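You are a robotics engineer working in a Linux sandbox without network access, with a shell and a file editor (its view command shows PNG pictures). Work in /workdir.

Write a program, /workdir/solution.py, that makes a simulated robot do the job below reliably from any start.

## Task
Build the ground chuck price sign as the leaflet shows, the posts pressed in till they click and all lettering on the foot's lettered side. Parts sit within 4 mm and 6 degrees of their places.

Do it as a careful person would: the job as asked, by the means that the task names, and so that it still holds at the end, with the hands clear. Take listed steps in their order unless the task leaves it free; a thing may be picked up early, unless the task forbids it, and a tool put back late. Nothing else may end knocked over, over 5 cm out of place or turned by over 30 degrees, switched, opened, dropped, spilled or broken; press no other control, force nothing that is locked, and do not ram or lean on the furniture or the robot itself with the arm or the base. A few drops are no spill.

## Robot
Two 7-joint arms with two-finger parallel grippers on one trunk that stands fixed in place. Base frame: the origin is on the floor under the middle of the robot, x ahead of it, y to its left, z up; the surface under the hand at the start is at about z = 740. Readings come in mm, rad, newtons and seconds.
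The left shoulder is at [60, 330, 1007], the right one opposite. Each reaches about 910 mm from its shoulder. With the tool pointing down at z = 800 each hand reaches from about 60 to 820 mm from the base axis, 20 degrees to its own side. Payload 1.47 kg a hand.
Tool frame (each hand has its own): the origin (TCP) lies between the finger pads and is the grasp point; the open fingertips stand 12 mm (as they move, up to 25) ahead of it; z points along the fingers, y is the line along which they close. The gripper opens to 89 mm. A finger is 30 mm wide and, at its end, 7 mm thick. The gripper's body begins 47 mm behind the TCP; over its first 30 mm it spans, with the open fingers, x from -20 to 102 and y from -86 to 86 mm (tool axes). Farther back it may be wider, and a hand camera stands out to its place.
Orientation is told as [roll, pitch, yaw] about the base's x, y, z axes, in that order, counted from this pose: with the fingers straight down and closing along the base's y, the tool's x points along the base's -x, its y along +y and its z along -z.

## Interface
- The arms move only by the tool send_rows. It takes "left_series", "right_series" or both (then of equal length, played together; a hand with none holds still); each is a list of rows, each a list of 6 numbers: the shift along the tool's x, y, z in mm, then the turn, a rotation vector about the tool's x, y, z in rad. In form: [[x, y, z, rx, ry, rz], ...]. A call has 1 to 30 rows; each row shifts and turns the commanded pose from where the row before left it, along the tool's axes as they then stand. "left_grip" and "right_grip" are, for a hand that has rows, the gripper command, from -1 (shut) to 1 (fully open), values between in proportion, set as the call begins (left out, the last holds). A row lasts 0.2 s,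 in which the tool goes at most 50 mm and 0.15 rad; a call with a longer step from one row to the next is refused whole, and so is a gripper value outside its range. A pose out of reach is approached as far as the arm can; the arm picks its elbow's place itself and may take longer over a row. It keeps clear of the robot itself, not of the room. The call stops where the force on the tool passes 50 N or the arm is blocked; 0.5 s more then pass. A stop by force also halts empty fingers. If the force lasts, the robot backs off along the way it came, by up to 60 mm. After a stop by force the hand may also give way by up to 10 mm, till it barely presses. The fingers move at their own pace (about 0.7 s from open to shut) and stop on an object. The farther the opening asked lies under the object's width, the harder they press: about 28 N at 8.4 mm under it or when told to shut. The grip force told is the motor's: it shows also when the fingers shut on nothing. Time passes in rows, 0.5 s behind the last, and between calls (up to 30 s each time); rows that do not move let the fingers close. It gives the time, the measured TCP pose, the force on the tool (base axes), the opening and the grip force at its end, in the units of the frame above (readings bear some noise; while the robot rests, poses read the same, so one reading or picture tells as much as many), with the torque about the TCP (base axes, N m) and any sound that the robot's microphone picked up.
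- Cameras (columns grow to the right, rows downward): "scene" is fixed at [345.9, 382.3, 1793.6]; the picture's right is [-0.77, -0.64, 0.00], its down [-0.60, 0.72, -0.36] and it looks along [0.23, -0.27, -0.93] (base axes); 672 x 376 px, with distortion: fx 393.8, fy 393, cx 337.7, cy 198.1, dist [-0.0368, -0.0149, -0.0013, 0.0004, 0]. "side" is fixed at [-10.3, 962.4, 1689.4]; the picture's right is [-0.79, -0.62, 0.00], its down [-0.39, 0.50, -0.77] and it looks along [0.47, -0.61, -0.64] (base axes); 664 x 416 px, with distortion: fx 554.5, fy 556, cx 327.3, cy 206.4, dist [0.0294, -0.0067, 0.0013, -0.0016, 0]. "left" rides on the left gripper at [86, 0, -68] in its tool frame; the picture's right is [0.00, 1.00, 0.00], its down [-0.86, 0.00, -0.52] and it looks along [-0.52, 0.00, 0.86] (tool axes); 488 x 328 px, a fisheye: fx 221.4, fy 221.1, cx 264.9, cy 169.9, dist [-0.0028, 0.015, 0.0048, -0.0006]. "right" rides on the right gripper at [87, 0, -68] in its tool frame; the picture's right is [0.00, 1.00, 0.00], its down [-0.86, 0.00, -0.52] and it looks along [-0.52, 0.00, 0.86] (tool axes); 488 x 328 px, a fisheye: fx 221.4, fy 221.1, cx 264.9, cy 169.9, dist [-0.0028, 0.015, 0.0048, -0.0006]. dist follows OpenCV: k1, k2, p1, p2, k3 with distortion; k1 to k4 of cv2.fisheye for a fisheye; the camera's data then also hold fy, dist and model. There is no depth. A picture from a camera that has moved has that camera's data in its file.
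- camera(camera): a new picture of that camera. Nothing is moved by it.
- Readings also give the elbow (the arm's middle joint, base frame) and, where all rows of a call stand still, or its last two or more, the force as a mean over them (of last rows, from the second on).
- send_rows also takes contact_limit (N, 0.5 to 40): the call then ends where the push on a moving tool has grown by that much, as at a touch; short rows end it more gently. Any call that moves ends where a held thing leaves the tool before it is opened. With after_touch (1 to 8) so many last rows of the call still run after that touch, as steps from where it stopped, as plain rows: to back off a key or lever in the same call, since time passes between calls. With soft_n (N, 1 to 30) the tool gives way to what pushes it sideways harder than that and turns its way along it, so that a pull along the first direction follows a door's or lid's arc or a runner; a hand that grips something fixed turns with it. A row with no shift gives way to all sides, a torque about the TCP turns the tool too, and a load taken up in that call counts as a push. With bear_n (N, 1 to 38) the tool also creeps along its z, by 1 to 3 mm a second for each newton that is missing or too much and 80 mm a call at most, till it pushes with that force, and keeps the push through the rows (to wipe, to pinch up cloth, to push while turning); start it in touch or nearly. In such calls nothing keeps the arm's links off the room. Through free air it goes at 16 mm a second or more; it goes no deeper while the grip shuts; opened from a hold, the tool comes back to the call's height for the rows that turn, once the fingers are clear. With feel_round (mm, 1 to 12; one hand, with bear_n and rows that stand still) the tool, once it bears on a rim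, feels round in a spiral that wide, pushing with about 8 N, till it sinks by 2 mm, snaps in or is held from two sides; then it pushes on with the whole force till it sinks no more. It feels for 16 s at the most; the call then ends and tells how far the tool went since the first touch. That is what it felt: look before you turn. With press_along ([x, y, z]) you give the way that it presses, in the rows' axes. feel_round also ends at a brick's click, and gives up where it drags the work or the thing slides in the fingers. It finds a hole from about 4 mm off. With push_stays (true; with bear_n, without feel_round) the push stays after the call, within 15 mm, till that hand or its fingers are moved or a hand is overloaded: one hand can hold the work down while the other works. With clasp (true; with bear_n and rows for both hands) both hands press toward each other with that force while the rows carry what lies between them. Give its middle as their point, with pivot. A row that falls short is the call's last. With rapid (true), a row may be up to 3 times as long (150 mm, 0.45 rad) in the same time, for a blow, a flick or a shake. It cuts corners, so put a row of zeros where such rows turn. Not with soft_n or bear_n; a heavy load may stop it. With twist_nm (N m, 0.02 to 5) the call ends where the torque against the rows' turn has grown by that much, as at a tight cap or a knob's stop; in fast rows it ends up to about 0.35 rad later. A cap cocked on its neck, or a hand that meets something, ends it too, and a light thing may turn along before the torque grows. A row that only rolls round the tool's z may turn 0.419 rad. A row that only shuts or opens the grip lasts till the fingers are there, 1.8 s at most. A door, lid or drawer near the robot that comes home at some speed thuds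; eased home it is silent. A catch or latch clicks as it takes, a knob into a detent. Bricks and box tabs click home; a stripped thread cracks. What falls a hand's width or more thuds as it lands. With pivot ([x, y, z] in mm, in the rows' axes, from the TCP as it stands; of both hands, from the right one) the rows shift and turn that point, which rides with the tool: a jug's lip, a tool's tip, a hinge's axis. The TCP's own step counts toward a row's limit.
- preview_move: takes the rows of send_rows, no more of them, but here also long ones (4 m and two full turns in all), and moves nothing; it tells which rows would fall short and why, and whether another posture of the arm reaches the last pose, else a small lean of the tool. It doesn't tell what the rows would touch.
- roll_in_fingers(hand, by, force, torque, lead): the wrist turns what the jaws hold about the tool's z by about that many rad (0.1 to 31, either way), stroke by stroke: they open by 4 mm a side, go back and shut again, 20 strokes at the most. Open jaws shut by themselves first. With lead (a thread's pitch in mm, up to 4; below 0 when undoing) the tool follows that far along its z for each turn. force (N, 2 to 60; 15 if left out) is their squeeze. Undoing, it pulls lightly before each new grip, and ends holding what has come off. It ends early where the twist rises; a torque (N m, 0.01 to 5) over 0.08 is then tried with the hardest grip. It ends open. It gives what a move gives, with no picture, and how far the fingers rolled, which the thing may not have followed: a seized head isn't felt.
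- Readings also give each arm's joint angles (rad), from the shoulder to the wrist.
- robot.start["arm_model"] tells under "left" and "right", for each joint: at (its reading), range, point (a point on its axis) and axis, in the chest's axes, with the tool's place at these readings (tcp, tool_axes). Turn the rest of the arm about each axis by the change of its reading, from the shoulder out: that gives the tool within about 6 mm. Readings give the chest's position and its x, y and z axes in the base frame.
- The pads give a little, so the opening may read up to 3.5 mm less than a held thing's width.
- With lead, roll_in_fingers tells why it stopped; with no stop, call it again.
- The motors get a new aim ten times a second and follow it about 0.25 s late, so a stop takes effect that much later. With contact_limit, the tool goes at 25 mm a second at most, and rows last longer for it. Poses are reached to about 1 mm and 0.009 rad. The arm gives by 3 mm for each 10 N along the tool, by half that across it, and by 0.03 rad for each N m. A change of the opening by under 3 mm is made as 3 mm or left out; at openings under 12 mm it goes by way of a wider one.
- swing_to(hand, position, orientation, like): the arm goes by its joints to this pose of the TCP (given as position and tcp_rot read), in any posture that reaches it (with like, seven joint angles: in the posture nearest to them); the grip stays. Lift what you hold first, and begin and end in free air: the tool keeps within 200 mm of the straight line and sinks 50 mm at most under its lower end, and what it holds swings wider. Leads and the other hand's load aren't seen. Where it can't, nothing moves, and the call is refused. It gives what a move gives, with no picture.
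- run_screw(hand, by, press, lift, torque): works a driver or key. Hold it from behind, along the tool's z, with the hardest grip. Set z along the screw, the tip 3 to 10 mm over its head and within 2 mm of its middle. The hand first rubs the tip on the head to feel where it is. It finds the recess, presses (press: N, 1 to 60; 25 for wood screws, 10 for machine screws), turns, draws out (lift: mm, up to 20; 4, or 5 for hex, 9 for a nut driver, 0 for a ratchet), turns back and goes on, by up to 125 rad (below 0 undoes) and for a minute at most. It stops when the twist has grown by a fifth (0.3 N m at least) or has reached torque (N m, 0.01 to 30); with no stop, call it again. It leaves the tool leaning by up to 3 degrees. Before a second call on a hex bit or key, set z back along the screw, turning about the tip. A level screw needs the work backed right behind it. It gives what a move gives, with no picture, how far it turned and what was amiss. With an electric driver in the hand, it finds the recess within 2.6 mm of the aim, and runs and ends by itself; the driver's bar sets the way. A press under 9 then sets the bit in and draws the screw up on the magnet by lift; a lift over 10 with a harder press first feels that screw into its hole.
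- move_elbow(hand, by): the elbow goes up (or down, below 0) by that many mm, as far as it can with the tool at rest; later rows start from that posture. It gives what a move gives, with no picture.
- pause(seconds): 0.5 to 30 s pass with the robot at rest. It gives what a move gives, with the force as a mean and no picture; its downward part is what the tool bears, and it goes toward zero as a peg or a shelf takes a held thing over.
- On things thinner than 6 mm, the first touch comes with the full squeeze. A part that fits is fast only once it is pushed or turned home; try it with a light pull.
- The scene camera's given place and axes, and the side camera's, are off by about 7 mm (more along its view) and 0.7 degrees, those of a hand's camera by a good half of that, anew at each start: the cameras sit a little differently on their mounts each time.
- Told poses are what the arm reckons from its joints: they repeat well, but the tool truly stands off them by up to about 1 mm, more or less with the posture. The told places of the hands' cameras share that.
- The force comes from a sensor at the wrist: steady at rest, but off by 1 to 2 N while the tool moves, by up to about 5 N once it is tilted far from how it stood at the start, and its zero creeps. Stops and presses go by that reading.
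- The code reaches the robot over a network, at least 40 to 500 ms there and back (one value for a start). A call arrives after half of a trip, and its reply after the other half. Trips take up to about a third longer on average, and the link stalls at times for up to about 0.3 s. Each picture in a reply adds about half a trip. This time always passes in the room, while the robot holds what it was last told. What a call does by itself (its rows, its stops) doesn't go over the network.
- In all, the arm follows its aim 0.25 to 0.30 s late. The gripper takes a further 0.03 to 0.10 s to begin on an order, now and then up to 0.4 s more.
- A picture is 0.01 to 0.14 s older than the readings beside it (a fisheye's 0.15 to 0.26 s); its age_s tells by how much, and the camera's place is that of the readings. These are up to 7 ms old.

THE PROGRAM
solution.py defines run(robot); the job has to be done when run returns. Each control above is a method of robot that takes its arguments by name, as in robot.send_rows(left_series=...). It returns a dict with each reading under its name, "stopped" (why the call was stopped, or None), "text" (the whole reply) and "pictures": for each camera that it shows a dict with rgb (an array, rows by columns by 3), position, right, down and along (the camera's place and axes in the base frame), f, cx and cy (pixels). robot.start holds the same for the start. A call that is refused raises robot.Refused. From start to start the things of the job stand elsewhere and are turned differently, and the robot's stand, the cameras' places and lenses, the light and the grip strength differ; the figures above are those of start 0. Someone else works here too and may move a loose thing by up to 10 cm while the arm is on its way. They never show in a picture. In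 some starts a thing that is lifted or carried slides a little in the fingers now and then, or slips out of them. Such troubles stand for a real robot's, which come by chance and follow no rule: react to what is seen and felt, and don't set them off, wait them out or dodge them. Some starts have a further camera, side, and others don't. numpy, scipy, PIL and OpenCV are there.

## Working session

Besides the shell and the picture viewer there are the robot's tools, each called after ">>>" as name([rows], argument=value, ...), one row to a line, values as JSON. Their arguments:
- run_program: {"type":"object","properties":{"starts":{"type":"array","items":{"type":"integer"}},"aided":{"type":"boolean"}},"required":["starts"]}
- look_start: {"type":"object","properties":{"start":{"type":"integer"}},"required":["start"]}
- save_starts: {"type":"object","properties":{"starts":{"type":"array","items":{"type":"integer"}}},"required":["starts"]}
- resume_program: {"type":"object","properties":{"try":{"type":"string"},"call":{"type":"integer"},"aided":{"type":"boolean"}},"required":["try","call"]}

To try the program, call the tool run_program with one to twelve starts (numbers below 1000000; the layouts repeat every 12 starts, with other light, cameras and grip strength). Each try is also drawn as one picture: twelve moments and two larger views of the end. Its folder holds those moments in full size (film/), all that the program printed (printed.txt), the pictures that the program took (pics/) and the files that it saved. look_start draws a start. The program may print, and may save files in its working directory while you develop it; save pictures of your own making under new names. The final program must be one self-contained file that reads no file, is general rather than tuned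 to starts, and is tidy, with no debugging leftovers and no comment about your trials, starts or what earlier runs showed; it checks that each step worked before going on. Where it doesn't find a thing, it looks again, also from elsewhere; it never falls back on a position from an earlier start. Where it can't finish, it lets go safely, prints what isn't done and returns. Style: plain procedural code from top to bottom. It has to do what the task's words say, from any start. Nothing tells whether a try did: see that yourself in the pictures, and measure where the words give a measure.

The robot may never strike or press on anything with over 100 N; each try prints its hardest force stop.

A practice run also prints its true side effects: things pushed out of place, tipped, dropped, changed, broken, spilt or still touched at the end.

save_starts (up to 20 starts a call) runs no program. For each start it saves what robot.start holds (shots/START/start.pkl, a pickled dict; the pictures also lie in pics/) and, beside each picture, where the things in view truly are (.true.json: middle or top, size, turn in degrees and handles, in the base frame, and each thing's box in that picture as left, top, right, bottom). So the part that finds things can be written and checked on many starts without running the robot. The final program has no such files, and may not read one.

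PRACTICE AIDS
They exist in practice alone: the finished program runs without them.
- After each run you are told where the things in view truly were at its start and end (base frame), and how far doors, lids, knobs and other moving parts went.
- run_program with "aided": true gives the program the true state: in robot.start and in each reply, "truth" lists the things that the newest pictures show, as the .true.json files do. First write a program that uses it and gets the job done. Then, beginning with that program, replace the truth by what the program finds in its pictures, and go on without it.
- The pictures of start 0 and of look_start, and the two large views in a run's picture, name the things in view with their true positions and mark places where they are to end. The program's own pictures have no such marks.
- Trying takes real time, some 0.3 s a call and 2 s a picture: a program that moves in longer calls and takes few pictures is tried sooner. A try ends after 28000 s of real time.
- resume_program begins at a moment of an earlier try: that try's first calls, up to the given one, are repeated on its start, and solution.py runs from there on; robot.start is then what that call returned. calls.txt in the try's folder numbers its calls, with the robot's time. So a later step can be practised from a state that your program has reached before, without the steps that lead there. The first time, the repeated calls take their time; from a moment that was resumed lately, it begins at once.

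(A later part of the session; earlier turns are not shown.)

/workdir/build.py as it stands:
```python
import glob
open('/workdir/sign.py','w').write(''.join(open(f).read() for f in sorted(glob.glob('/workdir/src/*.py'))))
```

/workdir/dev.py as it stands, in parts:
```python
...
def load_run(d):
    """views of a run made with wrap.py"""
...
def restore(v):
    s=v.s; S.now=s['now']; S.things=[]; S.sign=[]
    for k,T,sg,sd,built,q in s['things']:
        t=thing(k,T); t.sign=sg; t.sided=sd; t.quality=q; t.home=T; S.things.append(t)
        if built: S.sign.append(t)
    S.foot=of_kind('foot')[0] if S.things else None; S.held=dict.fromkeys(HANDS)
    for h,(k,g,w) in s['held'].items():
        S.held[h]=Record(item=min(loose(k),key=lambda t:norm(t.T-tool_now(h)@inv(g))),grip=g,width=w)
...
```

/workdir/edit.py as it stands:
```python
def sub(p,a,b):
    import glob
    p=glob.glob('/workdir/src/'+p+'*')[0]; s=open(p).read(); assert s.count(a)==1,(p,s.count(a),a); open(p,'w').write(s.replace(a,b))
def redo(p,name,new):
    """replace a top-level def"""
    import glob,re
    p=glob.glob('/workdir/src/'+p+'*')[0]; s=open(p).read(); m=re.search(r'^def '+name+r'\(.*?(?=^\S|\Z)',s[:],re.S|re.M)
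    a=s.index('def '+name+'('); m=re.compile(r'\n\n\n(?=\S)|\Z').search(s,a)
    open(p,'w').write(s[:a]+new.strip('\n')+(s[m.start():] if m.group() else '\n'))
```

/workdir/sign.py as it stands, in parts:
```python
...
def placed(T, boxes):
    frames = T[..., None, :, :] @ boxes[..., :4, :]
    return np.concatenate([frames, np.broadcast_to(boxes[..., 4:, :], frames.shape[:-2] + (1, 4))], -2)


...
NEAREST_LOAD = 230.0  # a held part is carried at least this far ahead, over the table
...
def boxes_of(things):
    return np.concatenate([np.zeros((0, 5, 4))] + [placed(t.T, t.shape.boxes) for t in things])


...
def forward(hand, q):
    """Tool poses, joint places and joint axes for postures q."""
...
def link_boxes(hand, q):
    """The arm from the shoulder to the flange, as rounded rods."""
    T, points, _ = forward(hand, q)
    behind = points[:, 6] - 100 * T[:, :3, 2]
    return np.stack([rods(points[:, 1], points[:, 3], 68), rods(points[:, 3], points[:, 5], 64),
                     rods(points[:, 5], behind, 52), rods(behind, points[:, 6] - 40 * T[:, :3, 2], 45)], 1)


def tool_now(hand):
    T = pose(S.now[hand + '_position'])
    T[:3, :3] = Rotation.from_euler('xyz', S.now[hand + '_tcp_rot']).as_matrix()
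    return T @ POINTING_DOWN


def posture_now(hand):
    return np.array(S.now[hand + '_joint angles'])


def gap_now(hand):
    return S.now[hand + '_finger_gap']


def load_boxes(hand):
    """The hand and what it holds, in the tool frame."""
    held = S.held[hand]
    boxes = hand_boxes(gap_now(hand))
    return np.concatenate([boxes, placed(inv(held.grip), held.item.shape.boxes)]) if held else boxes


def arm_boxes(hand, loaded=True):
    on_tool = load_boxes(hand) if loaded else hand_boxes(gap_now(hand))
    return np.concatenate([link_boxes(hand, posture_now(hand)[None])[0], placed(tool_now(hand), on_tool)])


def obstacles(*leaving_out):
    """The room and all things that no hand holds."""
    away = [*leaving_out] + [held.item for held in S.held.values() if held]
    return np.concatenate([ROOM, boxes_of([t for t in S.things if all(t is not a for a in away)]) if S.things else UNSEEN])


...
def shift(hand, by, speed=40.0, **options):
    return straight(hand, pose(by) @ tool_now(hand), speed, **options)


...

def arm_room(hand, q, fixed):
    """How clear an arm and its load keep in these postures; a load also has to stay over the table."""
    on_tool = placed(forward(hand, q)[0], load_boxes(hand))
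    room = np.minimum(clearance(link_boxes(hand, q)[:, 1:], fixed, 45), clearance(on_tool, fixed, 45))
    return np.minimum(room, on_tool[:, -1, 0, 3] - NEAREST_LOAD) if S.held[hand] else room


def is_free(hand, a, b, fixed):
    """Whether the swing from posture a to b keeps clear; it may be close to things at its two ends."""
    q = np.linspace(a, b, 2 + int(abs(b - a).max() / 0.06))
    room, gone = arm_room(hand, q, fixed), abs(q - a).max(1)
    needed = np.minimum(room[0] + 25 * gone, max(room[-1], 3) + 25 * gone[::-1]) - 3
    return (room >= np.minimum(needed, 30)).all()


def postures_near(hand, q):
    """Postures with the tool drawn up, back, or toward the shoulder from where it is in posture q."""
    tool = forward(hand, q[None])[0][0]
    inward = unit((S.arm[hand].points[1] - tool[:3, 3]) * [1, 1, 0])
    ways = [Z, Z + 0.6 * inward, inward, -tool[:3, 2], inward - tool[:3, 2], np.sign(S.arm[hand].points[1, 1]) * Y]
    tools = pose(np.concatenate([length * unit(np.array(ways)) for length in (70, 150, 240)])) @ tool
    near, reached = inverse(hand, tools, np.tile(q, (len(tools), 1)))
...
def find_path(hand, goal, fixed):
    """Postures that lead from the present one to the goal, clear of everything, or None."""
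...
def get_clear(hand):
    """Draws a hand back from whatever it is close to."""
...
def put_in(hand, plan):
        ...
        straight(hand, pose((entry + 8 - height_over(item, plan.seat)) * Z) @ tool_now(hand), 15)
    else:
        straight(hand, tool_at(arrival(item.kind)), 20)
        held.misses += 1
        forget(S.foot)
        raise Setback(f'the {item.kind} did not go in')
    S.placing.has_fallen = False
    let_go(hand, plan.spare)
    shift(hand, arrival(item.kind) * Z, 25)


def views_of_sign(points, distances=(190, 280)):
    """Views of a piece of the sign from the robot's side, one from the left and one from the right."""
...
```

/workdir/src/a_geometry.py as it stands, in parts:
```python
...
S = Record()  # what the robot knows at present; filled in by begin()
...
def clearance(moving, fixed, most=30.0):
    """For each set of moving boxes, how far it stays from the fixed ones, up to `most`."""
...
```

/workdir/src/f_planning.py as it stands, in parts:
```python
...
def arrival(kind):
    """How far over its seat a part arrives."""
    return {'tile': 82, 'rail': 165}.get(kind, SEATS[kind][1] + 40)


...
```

View /workdir/runs/021_start60/film.png

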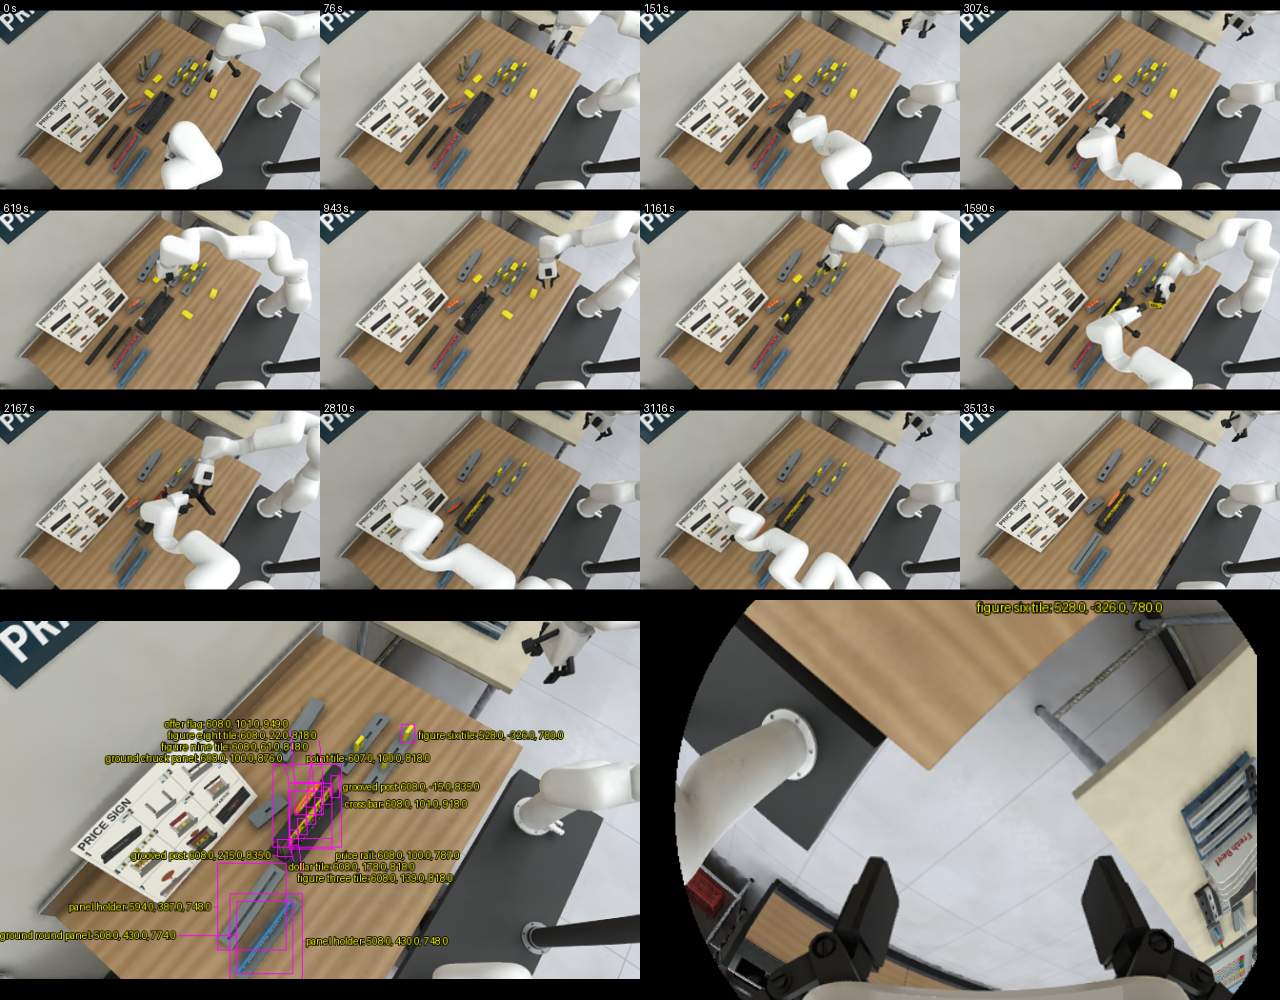

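```bash
cd /workdir && cat > tmp/e28.py <<'EOF'
from edit import *
redo('e_','is_free','''def is_free(hand, a, b, fixed):
    """Whether the swing from posture a to b keeps clear; it may be close to things at its two ends.
    Stretches that pass near something are checked in steps too short for a finger to skip through a part."""
    gone = np.linspace(0, abs(b - a).max() + 1e-9, 2 + int(abs(b - a).max() / 0.06))
    room = arm_room(hand, a + np.outer(gone / gone[-1], b - a), fixed)

    def needed(at):
        return np.minimum(np.minimum(room[0] + 25 * at, max(room[-1], 3) + 25 * (gone[-1] - at)) - 3, 30)

    if (room < needed(gone)).any():
        return False
    between = (gone[:-1][np.minimum(room[:-1], room[1:]) < 30, None] + np.arange(1, 8) / 8 * gone[1]).ravel()
    return not len(between) or (arm_room(hand, a + np.outer(between / gone[-1], b - a), fixed) >= needed(between) - 1).all()
''')
sub('h_','''    shift(hand, arrival(item.kind) * Z, 25)
''','''    shift(hand, arrival(item.kind) * Z, 25)
    if clearance(arm_boxes(hand), boxes_of([item])) < 12:
        get_clear(hand)
''')
EOF
./py tmp/e28.py; python build.py; python tmp/lint.py; cat dev.py; sed -n '/^def clearance/,/^def /p' src/a_geometry.py; cat src/f_planning.py
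```

```text
unused []
S unset set() lines 2191 longest 139
import sys; sys.path.insert(0,'/workdir')
import pickle, numpy as np, cv2, sign
from sign import *
np.set_printoptions(suppress=True,linewidth=200,precision=2)
def tool_of(r,h):
    T=pose(r[h+'_position']); T[:3,:3]=Rotation.from_euler('xyz',r[h+'_tcp_rot']).as_matrix()@POINTING_DOWN[:3,:3]; return T
def load(path):
    V=[]; T={}
    for s in pickle.load(open(path,'rb')):
        h=s['hand']; r=s['read']; tool=tool_of(r,h); o=OTHER[h]
        v=make_view(h,s,tool,np.concatenate([placed(tool,hand_boxes(r[h+'_finger_gap'])),placed(tool_of(r,o),hand_boxes(r[o+'_finger_gap']))])); v.gap=r[h+'_finger_gap']; v.read=r; v.tag=s['tag']; V.append(v)
        for t in s['truth'] or []: T[(t['name'],tuple(round(c/8) for c in t['centre']))]=t
    return V,list(T.values())
def kind_of(n):
    for a,b in(('holder',n),(' round','spare panel'),('panel','panel'),('tile','tile'),('post','post'),('rail','rail'),('bar','bar'),('flag','flag'),('foot','foot'),('leaflet','leaflet')):
        if a in n: return b
def true_thing(t):
    k=kind_of(t['name'])
    if k not in SHAPES: return None
    T=pose(t['centre'],np.radians(t['yaw'])*Z)@pose(turn=np.radians(t['tilt'])*X)@pose(-SHAPES[k].middle)
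    b=thing(k,T); b.name=t['name']; return b
def overlay(v,things,sc=2,crop=None,gam=.7):
    im=cv2.resize((255*v.rgb[:,:,::-1]**gam).astype(np.uint8),None,fx=sc,fy=sc,interpolation=cv2.INTER_CUBIC)
    for t in things:
        e=visible_edges(v,t,boxes_of([o for o in things if o is not t]))
        if len(e)<1: continue
        tm=edge_terms(v,inv(camera_of(v))@t.T,e,2)
        for p,w in zip(tm.pixels,tm.match/tm.worth): cv2.circle(im,tuple(int(round(x*16)) for x in (p+.5)*sc-.5),11,(0,255,0) if w>.4 else (255,0,255),-1,cv2.LINE_AA,4)
    return np.ascontiguousarray(im[::-1,::-1])
def mont(ims,cols,out='/workdir/tmp/a.png'):
    ims=list(ims)
    while len(ims)%cols: ims.append(np.zeros_like(ims[0]))
    cv2.imwrite(out,np.vstack([np.hstack(ims[i:i+cols]) for i in range(0,len(ims),cols)]))
def load_run(d):
    """views of a run made with wrap.py"""
    d=d if '/' in d else __import__('glob').glob(f'/workdir/runs/{d}*')[0]
    sh=pickle.load(open(d+'/views.pkl','rb')); st=pickle.load(open(d+'/start.pkl','rb'))
    class R: start=st
    begin(R)
    class L:
        c={}
        def __len__(s): return len(sh)
        def __getitem__(o,n):
            if isinstance(n,slice): return [o[k] for k in range(len(sh))[n]]
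            if n not in o.c:
                s=sh[n]; v=make_view(s['hand'],s['picture'],s['tool'],s['robot']); v.s=s; v.n=n; o.c[n]=v
                if len(o.c)>80: o.c.pop(next(iter(o.c)))
            return o.c[n]
    V=L()
    S.mount=dict(sh[-1]['mount']); S.table_colour=dict(sh[-1]['colour'])
    return V
def restore(v):
    s=v.s; S.now=s['now']; S.things=[]; S.sign=[]
    for k,T,sg,sd,built,q in s['things']:
        t=thing(k,T); t.sign=sg; t.sided=sd; t.quality=q; t.home=T; S.things.append(t)
        if built: S.sign.append(t)
    S.foot=of_kind('foot')[0] if S.things else None; S.held=dict.fromkeys(HANDS)
    for h,(k,g,w) in s['held'].items():
        S.held[h]=Record(item=min(loose(k),key=lambda t:norm(t.T-tool_now(h)@inv(g))),grip=g,width=w)
def truths(v): return [b for b in map(true_thing,v.s['truth'] or []) if b]
def clearance(moving, fixed, most=30.0):
    """For each set of moving boxes, how far it stays from the fixed ones, up to `most`."""
    sets = moving.reshape((-1,) + moving.shape[-3:])
    out = np.full(len(sets), float(most))
    for first in range(0, len(sets) if len(fixed) else 0, 200):
        some = sets[first:first + 200]
        radius = norm(some[..., 4, :3], axis=-1) + some[..., 4, 3]
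        n, k, m = np.nonzero(distance_to(some[..., :3, 3], fixed) - radius[..., None] < most)
        if len(n):
            np.minimum.at(out, first + n, gaps(some[n, k], fixed[m]))
    return out.reshape(moving.shape[:-3])


def blocked(eye, points, boxes, pad=0.0):


# ---------------------------------------------------------------- choosing grips and viewpoints

SPARE_GAP = 14.0  # how much wider than a part the fingers open round it
RISE = 70.0  # how far over a resting part a hand stops to look, and how far it lifts it
# Ways to come at a part: spare opening, skew, room left round the hand, and what that costs.
APPROACHES = ((SPARE_GAP, 0, 1, 0), (7, 0, 1, 0.6), (12, 0.14, 0.5, 3.5), (12, -0.14, 0.5, 3.5), (7, 0, -1, 4.5))
MEETING = np.array([400.0, 0, 960])
# Each part's height in the finished sign, and how far it goes down in touch with its neighbours to get there.
SEATS = {'post': (14, 22), 'rail': (36, 139), 'tile': (46, 12), 'panel': (110, 65), 'bar': (163, 12), 'flag': (182, 11)}


def list_grips(kind):
    """All sensible grips on a kind of part: tool poses in the part's frame, widths and costs."""
    pad = np.array(list(product(np.arange(-14, 15, 2.0), [0], np.arange(-37, 0, 2.0))))
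    solid, grips = SHAPES[kind], []
    for block, axes in GRIP_BLOCKS[kind]:
        for axis, turn, sign, tilt in product(axes, (1, 2), (-1, 1), np.radians([0, 10, -10, 20, -20, 32, -32, 45, -45, 58, -58])):
            closing, inward = np.eye(3)[axis], sign * np.eye(3)[(axis + turn) % 3]
            along = np.cross(closing, inward)
            width, depth, length = 2 * abs(np.array([closing, inward, along])) @ block[4, :3]
            tilted = axes_pose((0, 0, 0), along, closing, inward) @ pose(turn=tilt * Y)
            points = put(tilted, pad)
            bites = [depth - 1.6] if depth < 13 else [b for b in (13, 17, 23, 32, 42) if b < depth - 1]
            offsets = np.unique(np.linspace(-1, 1, 7 if length > 100 else 5) * np.clip(length / 2 - 12, 0, 66))
            for bite, offset in product(bites, offsets):
                sunk = bite - np.cos(tilt) - 15 * abs(np.sin(tilt))
                touching = points[points @ inward + sunk + np.cos(tilt) > 0]
                tip_at = block[:3, 3] + (sunk + np.cos(tilt) - depth / 2) * inward + (offset - touching.mean(0) @ along) * along
                area = 4 * np.sum(distance_to(points + tip_at, block[None]) < 0)
                lever = abs((tip_at + touching.mean(0) - solid.middle)[0]) * (kind != 'tile')
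                cost = 2.5 * max(0, 1 - area / 450) ** 2 + 0.6 * abs(tilt) + lever / 60 + 0.4 * (axis != 1)
                for side in (np.eye(4), FACING_AWAY):
                    grips.append((pose(tip_at) @ tilted @ side @ pose(-tip(width) * Z), width, cost if area > 50 else np.inf))
    T, width, cost = map(np.array, zip(*grips))
    for w in np.unique(width):
        cost[(width == w) & (clearance(placed(T, hand_boxes(w)[6:]), solid.boxes) < 3)] = np.inf
    good = np.isfinite(cost)
    return Record(T=T[good], width=width[good], cost=cost[good])


def finger_room(width, spare=SPARE_GAP):
    """The space a hand takes while it closes on a part, or opens from it."""
    return np.concatenate([hand_boxes(min(OPEN, width + spare)), hand_boxes(width)[:2]])


def rate_grips(hand, grips, T, rise, fixed, spare=SPARE_GAP, margin=1.0):
    """Costs and postures for taking or leaving a part at pose T, straight from above, by each of the grips."""
    tools = T @ grips.T
    out = Record(cost=np.full(len(tools), np.inf), inner=np.zeros((len(tools), 7)), outer=np.zeros((len(tools), 7)))
    for width in np.unique(grips.width):
        k = np.flatnonzero((grips.width == width) & (tools[:, 2, 2] < -0.4))
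        rated = postures(hand, tools[k], rise * Z, finger_room(width, spare), fixed, margin)
        out.cost[k], out.inner[k], out.outer[k] = rated.cost + grips.cost[k], rated.inner, rated.outer
    return out


def arrival(kind):
    """How far over its seat a part arrives."""
    return {'tile': 82, 'rail': 165}.get(kind, SEATS[kind][1] + 40)


def seats_of(item, x):
    """The poses that count as seated at a place along the sign, in the foot's frame."""
    seat = pose([x, 0, SEATS[item.kind][0]])
    return [seat] if item.shape.text else [seat, seat @ FACING_AWAY]


def seating_costs(hand, item, x, grips):
    """For each grip, what it costs to seat the part with it."""
    return np.min([rate_grips(hand, grips, S.foot.T @ seat, arrival(item.kind), obstacles(item)).cost
                   for seat in seats_of(item, x)], 0)


def plan_seating(hand, x):
    """How the hand can seat the part it holds, as it holds it, or None."""
    held, options = S.held[hand], []
    grip = Record(T=held.grip[None], width=np.array([held.width]), cost=np.zeros(1))
    for seat, (spare, margin) in product(seats_of(held.item, x), ((SPARE_GAP, 1.0), (8, -1.5))):
        rated = rate_grips(hand, grip, S.foot.T @ seat, arrival(held.item.kind), obstacles(), spare, margin)
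        options.append(Record(cost=rated.cost[0] + 2 * (margin < 0) + effort(hand, rated.outer[0]), seat=seat, spare=spare,
                              grip=held.grip, inner=rated.inner[0], outer=rated.outer[0]))
    return min((o for o in options if np.isfinite(o.cost)), key=lambda o: o.cost, default=None)


def some_of(grips, k):
    return Record(T=grips.T[k], width=grips.width[k], cost=grips.cost[k])


def cheapest(cost, most):
    k = np.argsort(cost)[:most]
    return k[np.isfinite(cost[k])]


def room_for_two(grip, width, others):
    """How clear a second hand, at each of the other grips, keeps of a hand at this grip while one comes and one goes."""
    def swept(T, w):
        return np.concatenate([placed(T @ pose(-back * Z), finger_room(w)) for back in (0, 35)], -3)
    room = np.zeros(len(others.T))
    for w in np.unique(others.width):
        room[others.width == w] = clearance(swept(others.T[others.width == w], w), swept(grip, width), 12)
    return room


def handover_costs(grip, width, takers, taker_costs):
    room = room_for_two(grip, width, takers)
    return np.where(room > 3.5, taker_costs + 1.5 * (1 - room / 12) ** 2, np.inf)


def round_about(item):
    """What a hand has to keep off at a part. Each bump on the way to it makes the other things count as larger."""
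    fixed = obstacles(item)
    fixed[len(ROOM):, 4, 3] += 2 * min(item.bumps, 3)
    return fixed


def can_pick(item, T, fixed):
    return any(np.isfinite(rate_grips(hand, S.grips[item.kind], T, RISE, fixed, 10).cost).any() for hand in HANDS)


def rise_for(item):
    """How far a part has to go straight up to be free."""
    in_sign = clearance(boxes_of([item]), boxes_of(S.sign[1:])) < 5
    return max(RISE, S.foot.T[2, 3] + 195 - item.T[2, 3]) if in_sign else RISE


def plan_pick(item, places):
    """The best hand and grip to pick up a part that is to go to one of these places along the sign. Seating it with
    the same grip is best, handing it over next best, and laying it down for another grip the last resort.
    Where room is short, the fingers open less, or close askew."""
    grips, options = S.grips[item.kind], []
    hides_sign = (abs(grips.T[:, 1, 1]) > 0.9) * (item.kind == 'tile' and not item.sign)
    seating = {hand: [seating_costs(hand, item, x, grips) for x in places] for hand in HANDS}
    for (spare, skew, margin, extra), hand in product(APPROACHES, HANDS):
        if any(option.cost < 7 * extra for option in options):
            break
        skewed = about_middle(item, pose(turn=skew * Z))
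        picking = rate_grips(hand, grips, skewed, rise_for(item), round_about(item), spare, margin)
        own = picking.cost + effort(hand, picking.outer) + extra + 30 * hides_sign
        np.add.at(own, [k for h, k in item.tried if h == hand], 1.0)
        onward = np.minimum(np.max(seating[hand], 0), 20.0)
        takers = [cheapest(cost, 60) for cost in seating[OTHER[hand]]]
        for k in cheapest(own, 70) if all(map(len, takers)) else ():
            if own[k] + 4 < min([(own + onward).min()] + [option.cost for option in options]):
                onward[k] = min(onward[k], 4 + max(
                    handover_costs(grips.T[k], grips.width[k], some_of(grips, t), cost[t]).min()
                    for t, cost in zip(takers, seating[OTHER[hand]])))
        options += [Record(cost=own[k] + onward[k], hand=hand, index=k, width=grips.width[k], spare=spare, skew=skew,
                           posture=picking.outer[k]) for k in cheapest(own + onward, 1)]
    return min(options, key=lambda o: o.cost, default=None)


def meeting_poses(item, count=1500):
    """Poses in all orientations for a part in the free air between the arms."""
    turns = Rotation.random(count, random_state=1).as_rotvec()
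    places = MEETING + np.random.default_rng(1).uniform(-1, 1, (count, 3)) * [50, 70, 30]
    return pose(places, turns) @ pose(-item.shape.middle)


def unhandiness(hand, tools):
    """How far tools point from down, ahead and toward the other arm."""
    handy = unit(np.array([0.45, -0.7 * np.sign(S.arm[hand].points[1, 1]), -0.55]))
    return 1 - tools[..., :3, 2] @ handy


def effort(hand, q):
    return 0.12 * norm(q - posture_now(hand), axis=-1)


def plan_handover(giver, x):
    """Where the hands meet, and the grip by which the other hand takes the part to seat it."""
    held, taker = S.held[giver], OTHER[giver]
    grips, fixed = S.grips[held.item.kind], obstacles()
    cost = seating_costs(taker, held.item, x, grips)
    k = cheapest(cost, 200)
    cost = handover_costs(held.grip, held.width, some_of(grips, k), cost[k])
    meetings = meeting_poses(held.item)
    for index in k[cheapest(cost, 6)]:
        grip, width = grips.T[index], grips.width[index]
        T = meetings[cheapest(unhandiness(giver, meetings @ held.grip) ** 2 + unhandiness(taker, meetings @ grip) ** 2, 120)]
        giving, taking = (postures(hand, T @ g, -back * (T @ g)[:, :3, 2], hand_boxes(OPEN), fixed, 35)
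                          for hand, g, back in ((giver, held.grip, 60), (taker, grip, RISE)))
        for n in cheapest(giving.cost + taking.cost + effort(giver, giving.inner) + effort(taker, taking.outer), 40):
            arms = link_boxes(giver, giving.inner[[n]]), link_boxes(taker, taking.inner[[n]])
            if clearance(arms[0], arms[1][0]) > 25 and clearance(placed(T[n], held.item.shape.boxes), fixed) > 25:
                return Record(grip=grip, width=width, giving=giving.inner[n], taking=taking.outer[n])
    return None


def viewpoints(point, facing, cone, distances):
    """Tool poses whose camera looks at a point from within a cone round a direction, with a cost for each."""
    rng = np.random.default_rng(2)
    out = unit(rng.normal(size=(8000, 3)))
    out = out[out @ facing > np.cos(cone)][:240]
    distance = rng.uniform(*distances, len(out))
    across = unit(np.cross(rng.normal(size=out.shape) * 0.45 + unit(Z + X), -out))
    tools = pose(point + distance[:, None] * out)
    tools[:, :3, :3] = np.stack([np.cross(across, -out), across, -out], -1)
    tools = tools @ pose(turn=0.36 * Y) @ pose(-MOUNT[:3, 3])
    return tools, distance / 120 + 3 * (1 - out @ facing)


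def plan_view(hand, points, facing, cone, distances, extra=np.zeros((0, 5, 4)), screens=None):
    """The way to the best posture from which a hand's camera sees these points, or None."""
    tools, cost = viewpoints(points.mean(0), unit(facing), cone, distances)
    fixed = surroundings(hand)
    rated = postures(hand, tools, 0 * Z, load_boxes(hand), np.concatenate([fixed, extra]), 30)
    cost = cost + rated.cost + effort(hand, rated.inner)
    for k in np.flatnonzero(np.isfinite(cost)):
        in_the_way = np.concatenate([fixed if screens is None else screens, placed(tools[k], load_boxes(hand))])
        hidden = blocked((tools[k] @ MOUNT)[:3, 3], points, in_the_way).mean()
        cost[k] += 6 * hidden if hidden < 0.7 else np.inf
    return next(filter(None, (find_path(hand, rated.inner[k], fixed) for k in cheapest(cost, 5))), None)
```

```bash
cd /workdir && grep -n "NEAREST_LOAD\|^ROOM\|^UNSEEN" -A1 src/*.py | head -30; cat > tmp/t61.py <<'EOF'
from dev import *
V=load_run('021_start61')
restore(V[50])
h='right'
print(tool_now(h).round(2), gap_now(h))
fixed=obstacles()
a=posture_now(h)
print(arm_room(h,a[None],fixed))
import time; t=time.time()
p=find_path(h,np.r_[S.parked[h][:6],a[6].clip(-2.8,2.8)],fixed); print(time.time()-t)
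print(None if p is None else forward(h,np.array(p))[0][:,:3,3])
print(clearance(arm_boxes(h),boxes_of([S.things[-1]])))
EOF
./py tmp/t61.py; sed -n '/^def gaps/,/^def /p' src/a_geometry.py
```

```text
src/b_shapes.py:95:ROOM = np.array([box((150, 1100), 1800, (640, TABLE)), box((1010, 1100), 1800, (TABLE, 1600)),
src/b_shapes.py-96-                 box((-200, 150), 860, (640, 1000)), box((-130, 0), 130, (1000, 1900))])
src/b_shapes.py:97:NEAREST_LOAD = 230.0  # a held part is carried at least this far ahead, over the table
src/b_shapes.py:98:UNSEEN = box((250, 1010), 1600, (TABLE, TABLE + 180))[None]  # where things may stand before the table has been seen
src/b_shapes.py-99-
--
src/e_arms.py:186:    return np.minimum(room, on_tool[:, -1, 0, 3] - NEAREST_LOAD) if S.held[hand] else room
src/e_arms.py-187-
[[ -0.52   0.     0.85 583.2 ]
 [ -0.     1.    -0.   114.2 ]
 [ -0.85  -0.    -0.52 922.6 ]
 [  0.     0.     0.     1.  ]] 38.4
[5.93]
0.09300470352172852
[[ 583.57  114.81  923.57]
 [ 556.12   91.49  983.59]
 [ 299.93 -559.99 1040.  ]]
6.561658555013084
def gaps(a, b):
    """The widest separation of each pair of boxes along their 15 separating axes."""
    R = a[:, :3, :3].swapaxes(1, 2) @ b[:, :3, :3]
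    d = np.einsum('ni,nij->nj', b[:, :3, 3] - a[:, :3, 3], a[:, :3, :3])
    own, theirs = np.broadcast_to(np.eye(3), R.shape), R.swapaxes(1, 2)
    crossed = np.cross(own[:, :, None], theirs[:, None]).reshape(-1, 9, 3)
    axes = np.concatenate([own, theirs, unit(crossed + 1e-6)], 1)
    apart = abs(axes @ d[..., None]) - abs(axes) @ a[:, 4, :3, None] - abs(axes @ R) @ b[:, 4, :3, None]
    return apart.max((1, 2)) - a[:, 4, 3] - b[:, 4, 3]


def clearance(moving, fixed, most=30.0):
```

```bash
cd /workdir && cat > tmp/e29.py <<'EOF'
from edit import *
redo('e_','arm_room','''def arm_room(hand, q, fixed):
    """How clear an arm and its load keep in these postures; a load also has to stay over the table."""
    boxes = load_boxes(hand)
    on_tool = placed(forward(hand, q)[0], boxes)
    room = np.minimum(clearance(link_boxes(hand, q)[:, 1:], fixed, 45), clearance(on_tool, fixed, 45))
    nearest = min(NEAREST_LOAD, placed(tool_now(hand), boxes)[-1, 0, 3] - 15)
    return np.minimum(room, on_tool[:, -1, 0, 3] - nearest) if S.held[hand] else room
''')
sub('e_','''        return np.minimum(np.minimum(room[0] + 25 * at, max(room[-1], 3) + 25 * (gone[-1] - at)) - 3, 30)
''','''        leaving = np.minimum(room[0] + 100 * at, max(room[0], 3) + 25 * at)
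        return np.minimum(np.minimum(leaving, max(room[-1], 3) + 25 * (gone[-1] - at)) - 3, 30)
''')
EOF
./py tmp/e29.py; ./py tmp/t61.py; python tmp/lint.py; for r in 58 57 63; do echo == $r; ./lg 021_start$r | grep -v -E '^ *(@)' | grep -B9 -A1 "SETBACK.*missed" | cut -c1-150 | head -90; done
```

```text
[[ -0.52   0.     0.85 583.2 ]
 [ -0.     1.    -0.   114.2 ]
 [ -0.85  -0.    -0.52 922.6 ]
 [  0.     0.     0.     1.  ]] 38.4
[5.93]
0.08398675918579102
[[ 583.57  114.81  923.57]
 [ 556.12   91.49  983.59]
 [ 299.93 -559.99 1040.  ]]
6.561658555013084
unused []
S unset set() lines 2194 longest 139
== 58
< plan_pick {cost=6.06 hand=right width=36.00 spare=14.00} <tile [481.08 -126.9 746.] q0.69> cpu6.2
> pick_up <tile [481.08 -126.9 746.] q0.69> {cost=6.06 hand=right width=36.00 spare=14.00}
 # 484 send_ r [451.5 -74.4 846.3] F [-0.3 -0.3 3.3] gap 49.6 n1 
 # 485 swing r [473.3 -125.7 835.5] F [-0.5 0.4 1.] gap 49.6 dq0.04 
 # 488 send_ r [473.3 -126.7 836.6] F [-0.5 0.2 1.] gap 49.6 n1 
 # 489 send_ r [473.4 -126.7 765.7] F [-0.5 0.2 1.2] gap 49.6 n15 contact_limit=6 
 # 490 send_ r [473.5 -126.6 765.9] F [-0.4 0.2 1.2] gap 0.0 n1 
 # 491 send_ r [473.5 -126.6 765.8] F [-0.4 0.2 1.2] gap 50.5 n1 
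 # 492 send_ r [473.1 -126.2 835.6] F [-0.6 0. 1.1] gap 50.5 n2 
< pick_up SETBACK the right hand missed the tile
# 493 swing r [467.8 -393. 947.4] F [-0.5 0.1 1.] gap 50.5 dq0.03 
--
> pick_up <panel panel [510.37 19.34 743.] q0.56> {cost=7.50 hand=left width=52.00 spare=14.00}
 # 1150 send_ l [482.7 37.5 862.] F [-0.2 -2.6 0.8] gap 65.7 n1 
 # 1151 swing l [514.1 62.9 833.8] F [-0.3 -2.9 0.4] gap 65.7 dq0.01 
 # 1154 send_ l [513.9 61.9 833.8] F [-0.6 -2.7 1.] gap 65.7 n1 
 # 1155 send_ l [514.4 62.4 766.2] F [-1.8 -1.2 5.] gap 66.0 n14 contact_limit=6 
 # 1156 send_ l [515.5 62.1 765.8] F [-1.1 -0.6 7.] gap 66.3 n1 contact_limit=6 
 # 1157 send_ l [513.7 59.2 770.7] F [-7. -2.1 17.9] gap 0.0 n1 
 # 1158 send_ l [513.5 59.5 770.6] F [-0.6 -2.5 0.8] gap 66.0 n1 
 # 1159 send_ l [513.5 62.6 832.6] F [-0.3 -2.8 1.3] gap 66.0 n2 
< pick_up SETBACK the left hand missed the panel
 # 1160 send_ l [514.2 61.7 891.9] F [-0.5 -2.4 0.5] gap 66.0 n12 contact_limit=12 
--
> pick_up <panel panel [523.97 17.71 743.] q0.65> {cost=11.13 hand=left width=52.00 spare=12}
 # 1173 send_ l [482.5 37.9 861.7] F [0.4 -2.7 0.8] gap 62.9 n1 
 # 1174 swing l [511.2 82. 833.7] F [-0.2 -2.7 0.8] gap 62.9 dq0.01 
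 # 1177 send_ l [510.7 83.1 833.6] F [-0.2 -3. 1.] gap 62.9 n1 
 # 1178 send_ l [511.8 81. 766.4] F [-0.5 -1.7 4.9] gap 63.2 n14 contact_limit=6 
 # 1179 send_ l [512.3 81.1 765.9] F [0.3 -3. 6.] gap 63.5 n1 contact_limit=6 
 # 1180 send_ l [513.1 79.7 770.7] F [-1.1 -2.4 14.6] gap 0.0 n1 
 # 1181 send_ l [513.3 79.7 770.3] F [-0.4 -2.5 0.7] gap 63.9 n1 
 # 1182 send_ l [510.6 82.9 831.3] F [-0.6 -2.8 0.9] gap 63.9 n2 
< pick_up SETBACK the left hand missed the panel
# 1183 swing l [478.3 100. 892.4] F [-0.4 -2.4 1.1] gap 63.9 dq0.00 
--
 # 1198 swing l [408.5 -151.8 930.9] F [0.3 -2.9 1.8] gap 63.9 dq0.03 
 # 1199 swing l [468. -46.6 876.7] F [-0.1 -2.4 1.4] gap 63.9 dq0.03 
 # 1200 swing l [513.9 78.3 837.6] F [-0.5 -2.6 1.] gap 63.9 dq0.02 
 # 1203 send_ l [514.3 76.4 837.6] F [-0.3 -2.5 0.8] gap 63.9 n1 
 # 1204 send_ l [513.5 76.7 769.2] F [-1.8 -2. 5.4] gap 63.9 n15 contact_limit=6 
 # 1205 send_ l [515.8 76.9 769.1] F [-1.2 -0.8 7.6] gap 64.5 n1 contact_limit=6 
 # 1206 send_ l [516.2 75.1 770.7] F [-0.9 -2. 10.4] gap 0.0 n1 
 # 1207 send_ l [516.5 74.9 770.5] F [-0.5 -2.3 1.4] gap 63.9 n1 
 # 1208 send_ l [514. 76.4 835.6] F [-0.5 -2.5 1.1] gap 63.9 n2 
< pick_up SETBACK the left hand missed the panel
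 # 1209 send_ l [514.8 76. 895.3] F [-0.5 -2.4 1.] gap 63.9 n12 contact_limit=12 
--
< plan_pick {cost=6.85 hand=left width=27.00 spare=14.00} <bar [679.69 11.6 758.17] q0.49> cpu0.8
> pick_up <bar [679.69 11.6 758.17] q0.49> {cost=6.85 hand=left width=27.00 spare=14.00}
 # 1417 send_ l [667.2 178.9 834.3] F [0.1 -2.8 2.4] gap 40.9 n1 
 # 1418 swing l [666.6 178.7 1072.8] F [0.4 -2.7 2.2] gap 40.9 dq0.01 
 # 1419 swing l [680.6 85.6 851.1] F [-0.1 -2.9 2.7] gap 40.9 dq0.03 
 # 1422 send_ l [678.5 86. 852.] F [0.3 -2.9 2.6] gap 40.9 n1 
 # 1423 send_ l [680.7 85.7 803.2] F [0.9 -3.1 2.6] gap 40.9 n15 contact_limit=6 stopped in row 13 (left hand): the force on the tool changed by as mu
 # 1424 send_ l [679.9 85.6 804.3] F [2.9 -4. 3.2] gap 40.9 n1 
 # 1425 send_ l [679.3 85.2 873.] F [-0.2 -3. 2.1] gap 40.9 n2 
< pick_up SETBACK the left hand missed the bar
 # 1426 send_ l [698.4 131.8 907.2] F [0.5 -2.8 2.5] gap 40.9 n12 contact_limit=12 
--
< plan_pick {cost=9.01 hand=left width=30.00 spare=7} <bar [695.93 15.21 753.5] q0.49> cpu0.8
> pick_up <bar [695.93 15.21 753.5] q0.49> {cost=9.01 hand=left width=30.00 spare=7}
 # 1438 send_ l [684.7 179.8 872.7] F [0.2 -2.9 2.4] gap 36.9 n1 
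 # 1439 swing l [700. 139.1 1087.5] F [0.2 -2.7 2.5] gap 36.9 dq0.06 
 # 1440 swing l [694.7 24.9 848.9] F [0.7 -2.4 2.6] gap 36.9 dq0.07 
 # 1443 send_ l [695.4 24.6 850.3] F [0.7 -2.2 2.3] gap 36.9 n1 
 # 1444 send_ l [695.7 23.6 789.] F [0.4 -2.5 3.3] gap 36.9 n15 contact_limit=6 stopped in row 15 (left hand): the force on the tool changed by as muc
 # 1445 send_ l [695.1 24.6 788.8] F [0.7 -2.7 2.8] gap 36.9 n1 
 # 1446 send_ l [695. 24.2 858.8] F [0.8 -2.7 2.3] gap 36.9 n2 
< pick_up SETBACK the left hand missed the bar
 # 1447 send_ l [695.4 25.1 919.5] F [0.6 -2.3 2.6] gap 36.9 n13 contact_limit=12 
== 57
 # 231 send_ l [803.3 82.2 865.2] F [0.5 0. 0.5] gap 49.9 n1 
 # 232 swing l [816.9 71. 884.5] F [0.4 0.2 0.7] gap 49.9 dq0.03 
 # 233 swing l [827.8 50.8 910.1] F [0.7 0.1 0.6] gap 49.9 dq0.01 
 # 234 swing l [828. 50.7 843.3] F [0.5 0. 0.5] gap 49.9 dq0.02 
 # 237 send_ l [828. 51.7 838.3] F [0.4 0. 0.5] gap 49.9 n1 
 # 238 send_ l [828.5 52.2 771.] F [0.3 -0.1 0.6] gap 49.9 n14 contact_limit=6 
 # 239 send_ l [828.3 52.4 771.1] F [0.4 -0.1 0.7] gap 0.0 n1 
 # 240 send_ l [828.3 52.4 771.1] F [0.2 0. 0.6] gap 49.9 n1 
 # 241 send_ l [828.4 52.6 840.7] F [0.3 0.3 0.7] gap 49.9 n2 
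< pick_up SETBACK the left hand missed the tile
# 242 swing l [714.3 106.8 1044.3] F [0.5 0.1 1.] gap 49.9 dq0.01 
== 63
```

```bash
cd /workdir && ./lg 021_start58 | grep -v -E '^ *(@|#)' | awk '/INJECT drop panel/{g=1} g' | grep -v stock | cut -c1-150 | head -60; grep -n "panel" src/b_shapes.py; echo; grep -h "truth ground chuck" runs/0{17,19,20,21}*/log.txt | grep -E "tilt (8|9|10)[0-9] " | cut -c1-120 | head -30
```

```text
 INJECT drop panel [607.6, 10.0, 1008.1]
< put_in SETBACK the panel slipped out of the left hand
> check_seat
 < measure_sign 0.56 cpu0.1
 truth sign foot est-true [0.29 -0.23 0.] yaw -90.0 tilt 0 est yaw -90.1 tilt 0.0
 seat? panel False q0.16 [0.06 1.92 12.99 2.47 -0.21 0.03]
 < measure_sign 0.59 cpu0.1
 truth sign foot est-true [0.44 -0.39 0.] yaw -90.0 tilt 0 est yaw -90.0 tilt 0.0
 seat? panel False q0.15 [0.16 0.02 6.08 -0.19 -0.34 0.05]
< check_seat SETBACK the panel is not in its seat
> examine <panel [510.86 19.22 743.] q0.62>
 < settle 0.56 <panel [510.37 19.34 743.] q0.56> cpu0.4
 ink panel ['0.379 d0.92 s1.00', None] panel
< examine None <panel panel [510.37 19.34 743.] q0.56> cpu0.9
 truth ground chuck panel est-true [-0.63 -0.66 0.] yaw -95.0 tilt 90 est yaw -95.0 tilt 90.0
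< plan_pick {cost=7.50 hand=left width=52.00 spare=14.00} <panel panel [510.37 19.34 743.] q0.56> cpu1.1
> pick_up <panel panel [510.37 19.34 743.] q0.56> {cost=7.50 hand=left width=52.00 spare=14.00}
< pick_up SETBACK the left hand missed the panel
> examine <panel panel [510.37 19.34 743.] q0.56>
 < settle 0.65 <panel [523.97 17.71 743.] q0.65> cpu0.4
 ink panel ['0.399 d0.91 s1.00', None] panel
< examine None <panel panel [523.97 17.71 743.] q0.65> cpu0.9
 truth ground chuck panel est-true [-1.03 -0.29 0.] yaw -86.0 tilt 90 est yaw -86.3 tilt 90.0
< plan_pick {cost=11.13 hand=left width=52.00 spare=12} <panel panel [523.97 17.71 743.] q0.65> cpu0.6
> pick_up <panel panel [523.97 17.71 743.] q0.65> {cost=11.13 hand=left width=52.00 spare=12}
< pick_up SETBACK the left hand missed the panel
> examine <panel panel [523.97 17.71 743.] q0.65>
 < settle 0.81 <panel panel [525.21 13.5 746.06] q0.81> cpu0.4
 ink panel ['0.430 d0.86 s1.00', None] panel
< examine None <panel panel [525.21 13.5 746.06] q0.81> cpu1.0
 truth ground chuck panel est-true [-0.79 -0.5 3.06] yaw -87.0 tilt 90 est yaw -86.7 tilt 94.3
< plan_pick {cost=11.24 hand=left width=52.00 spare=12} <panel panel [525.21 13.5 746.06] q0.81> cpu0.7
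> pick_up <panel panel [525.21 13.5 746.06] q0.81> {cost=11.24 hand=left width=52.00 spare=12}
< pick_up SETBACK the left hand missed the panel
> examine <panel panel [525.21 13.5 746.06] q0.81>
 < settle 0.74 <panel [532.42 13.06 743.] q0.74> cpu0.4
 ink panel ['0.464 d0.78 s1.00', None] panel
< examine None <panel panel [532.42 13.06 743.] q0.74> cpu1.0
 truth ground chuck panel est-true [0.42 0.06 0.] yaw -90.0 tilt 90 est yaw -90.0 tilt 90.0
< plan_pick None <panel panel [532.42 13.06 743.] q0.74> cpu0.7
> drag <panel panel [532.42 13.06 743.] q0.74>
< drag None <panel panel [493.44 -9.43 743.] q0.74> cpu0.4
> examine <panel panel [493.44 -9.43 743.] q0.74>
 < settle 0.84 <panel [497.12 -6.69 743.] q0.84> cpu0.4
 ink panel ['0.487 d0.87 s1.00', None] panel
< examine None <panel panel [497.12 -6.69 743.] q0.84> cpu1.1
 truth ground chuck panel est-true [1.12 0.31 0.] yaw -81.0 tilt 90 est yaw -80.8 tilt 90.0
< plan_pick {cost=7.49 hand=right width=52.00 spare=14.00} <panel panel [497.12 -6.69 743.] q0.84> cpu1.3
> pick_up <panel panel [497.12 -6.69 743.] q0.84> {cost=7.49 hand=right width=52.00 spare=14.00}
< pick_up None <panel panel [496.31 -7.01 814.06] q0.84> cpu0.1
< plan_handover {width=6.00} cpu0.7
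> hand_over right {width=6.00}
 < measure_held 0.73 cpu0.1
 truth ground chuck panel est-true [5.84 -3.82 1.83] yaw -34.0 tilt 74 est yaw -34.1 tilt 74.0
< hand_over None cpu0.2
> put_in left {cost=0.19 spare=14.00}
 < watch True cpu0.2
 < measure_sign 0.59 cpu0.1
 truth sign foot est-true [0.46 -0.17 0.] yaw -90.0 tilt 0 est yaw -90.0 tilt 0.0
 < measure_held 0.50 cpu0.1
74:    'panel': shape(['red'], [box(218, 6, (0, 52))], text=(90, 17, 37)),
78:    'spare panel': shape(['blue'], [box(218, 6, (0, 52))]),
81:    'panel holder': shape(['grey'], [box(250, 50, (0, 16))]),
91:    'panel': [(box(218, 6, (0, 52)), (1, 2))],

  truth ground chuck panel est-true [-0.27 -1.1   0.  ] yaw -95.0 tilt 90 est yaw -95.5 tilt 90.0
  truth ground chuck panel est-true [ 0.25 -0.24 -0.  ] yaw -134.0 tilt 90 est yaw 46.4 tilt 90.0
  truth ground chuck panel est-true [-0.63 -0.66  0.  ] yaw -95.0 tilt 90 est yaw -95.0 tilt 90.0
  truth ground chuck panel est-true [-1.03 -0.29  0.  ] yaw -86.0 tilt 90 est yaw -86.3 tilt 90.0
  truth ground chuck panel est-true [-0.79 -0.5   3.06] yaw -87.0 tilt 90 est yaw -86.7 tilt 94.3
  truth ground chuck panel est-true [0.42 0.06 0.  ] yaw -90.0 tilt 90 est yaw -90.0 tilt 90.0
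  truth ground chuck panel est-true [1.12 0.31 0.  ] yaw -81.0 tilt 90 est yaw -80.8 tilt 90.0
  truth ground chuck panel est-true [-1.34  0.03 -0.  ] yaw -90.0 tilt 90 est yaw 90.2 tilt 90.0
  truth ground chuck panel est-true [-1.7  -0.33  0.  ] yaw -94.0 tilt 90 est yaw 86.4 tilt 90.0
```

```bash
cd /workdir && python build.py && df -h . | tail -1 && du -sh runs
```

```text
/dev/vda        252G   11G   71G  13% /
7.9G	runs
```

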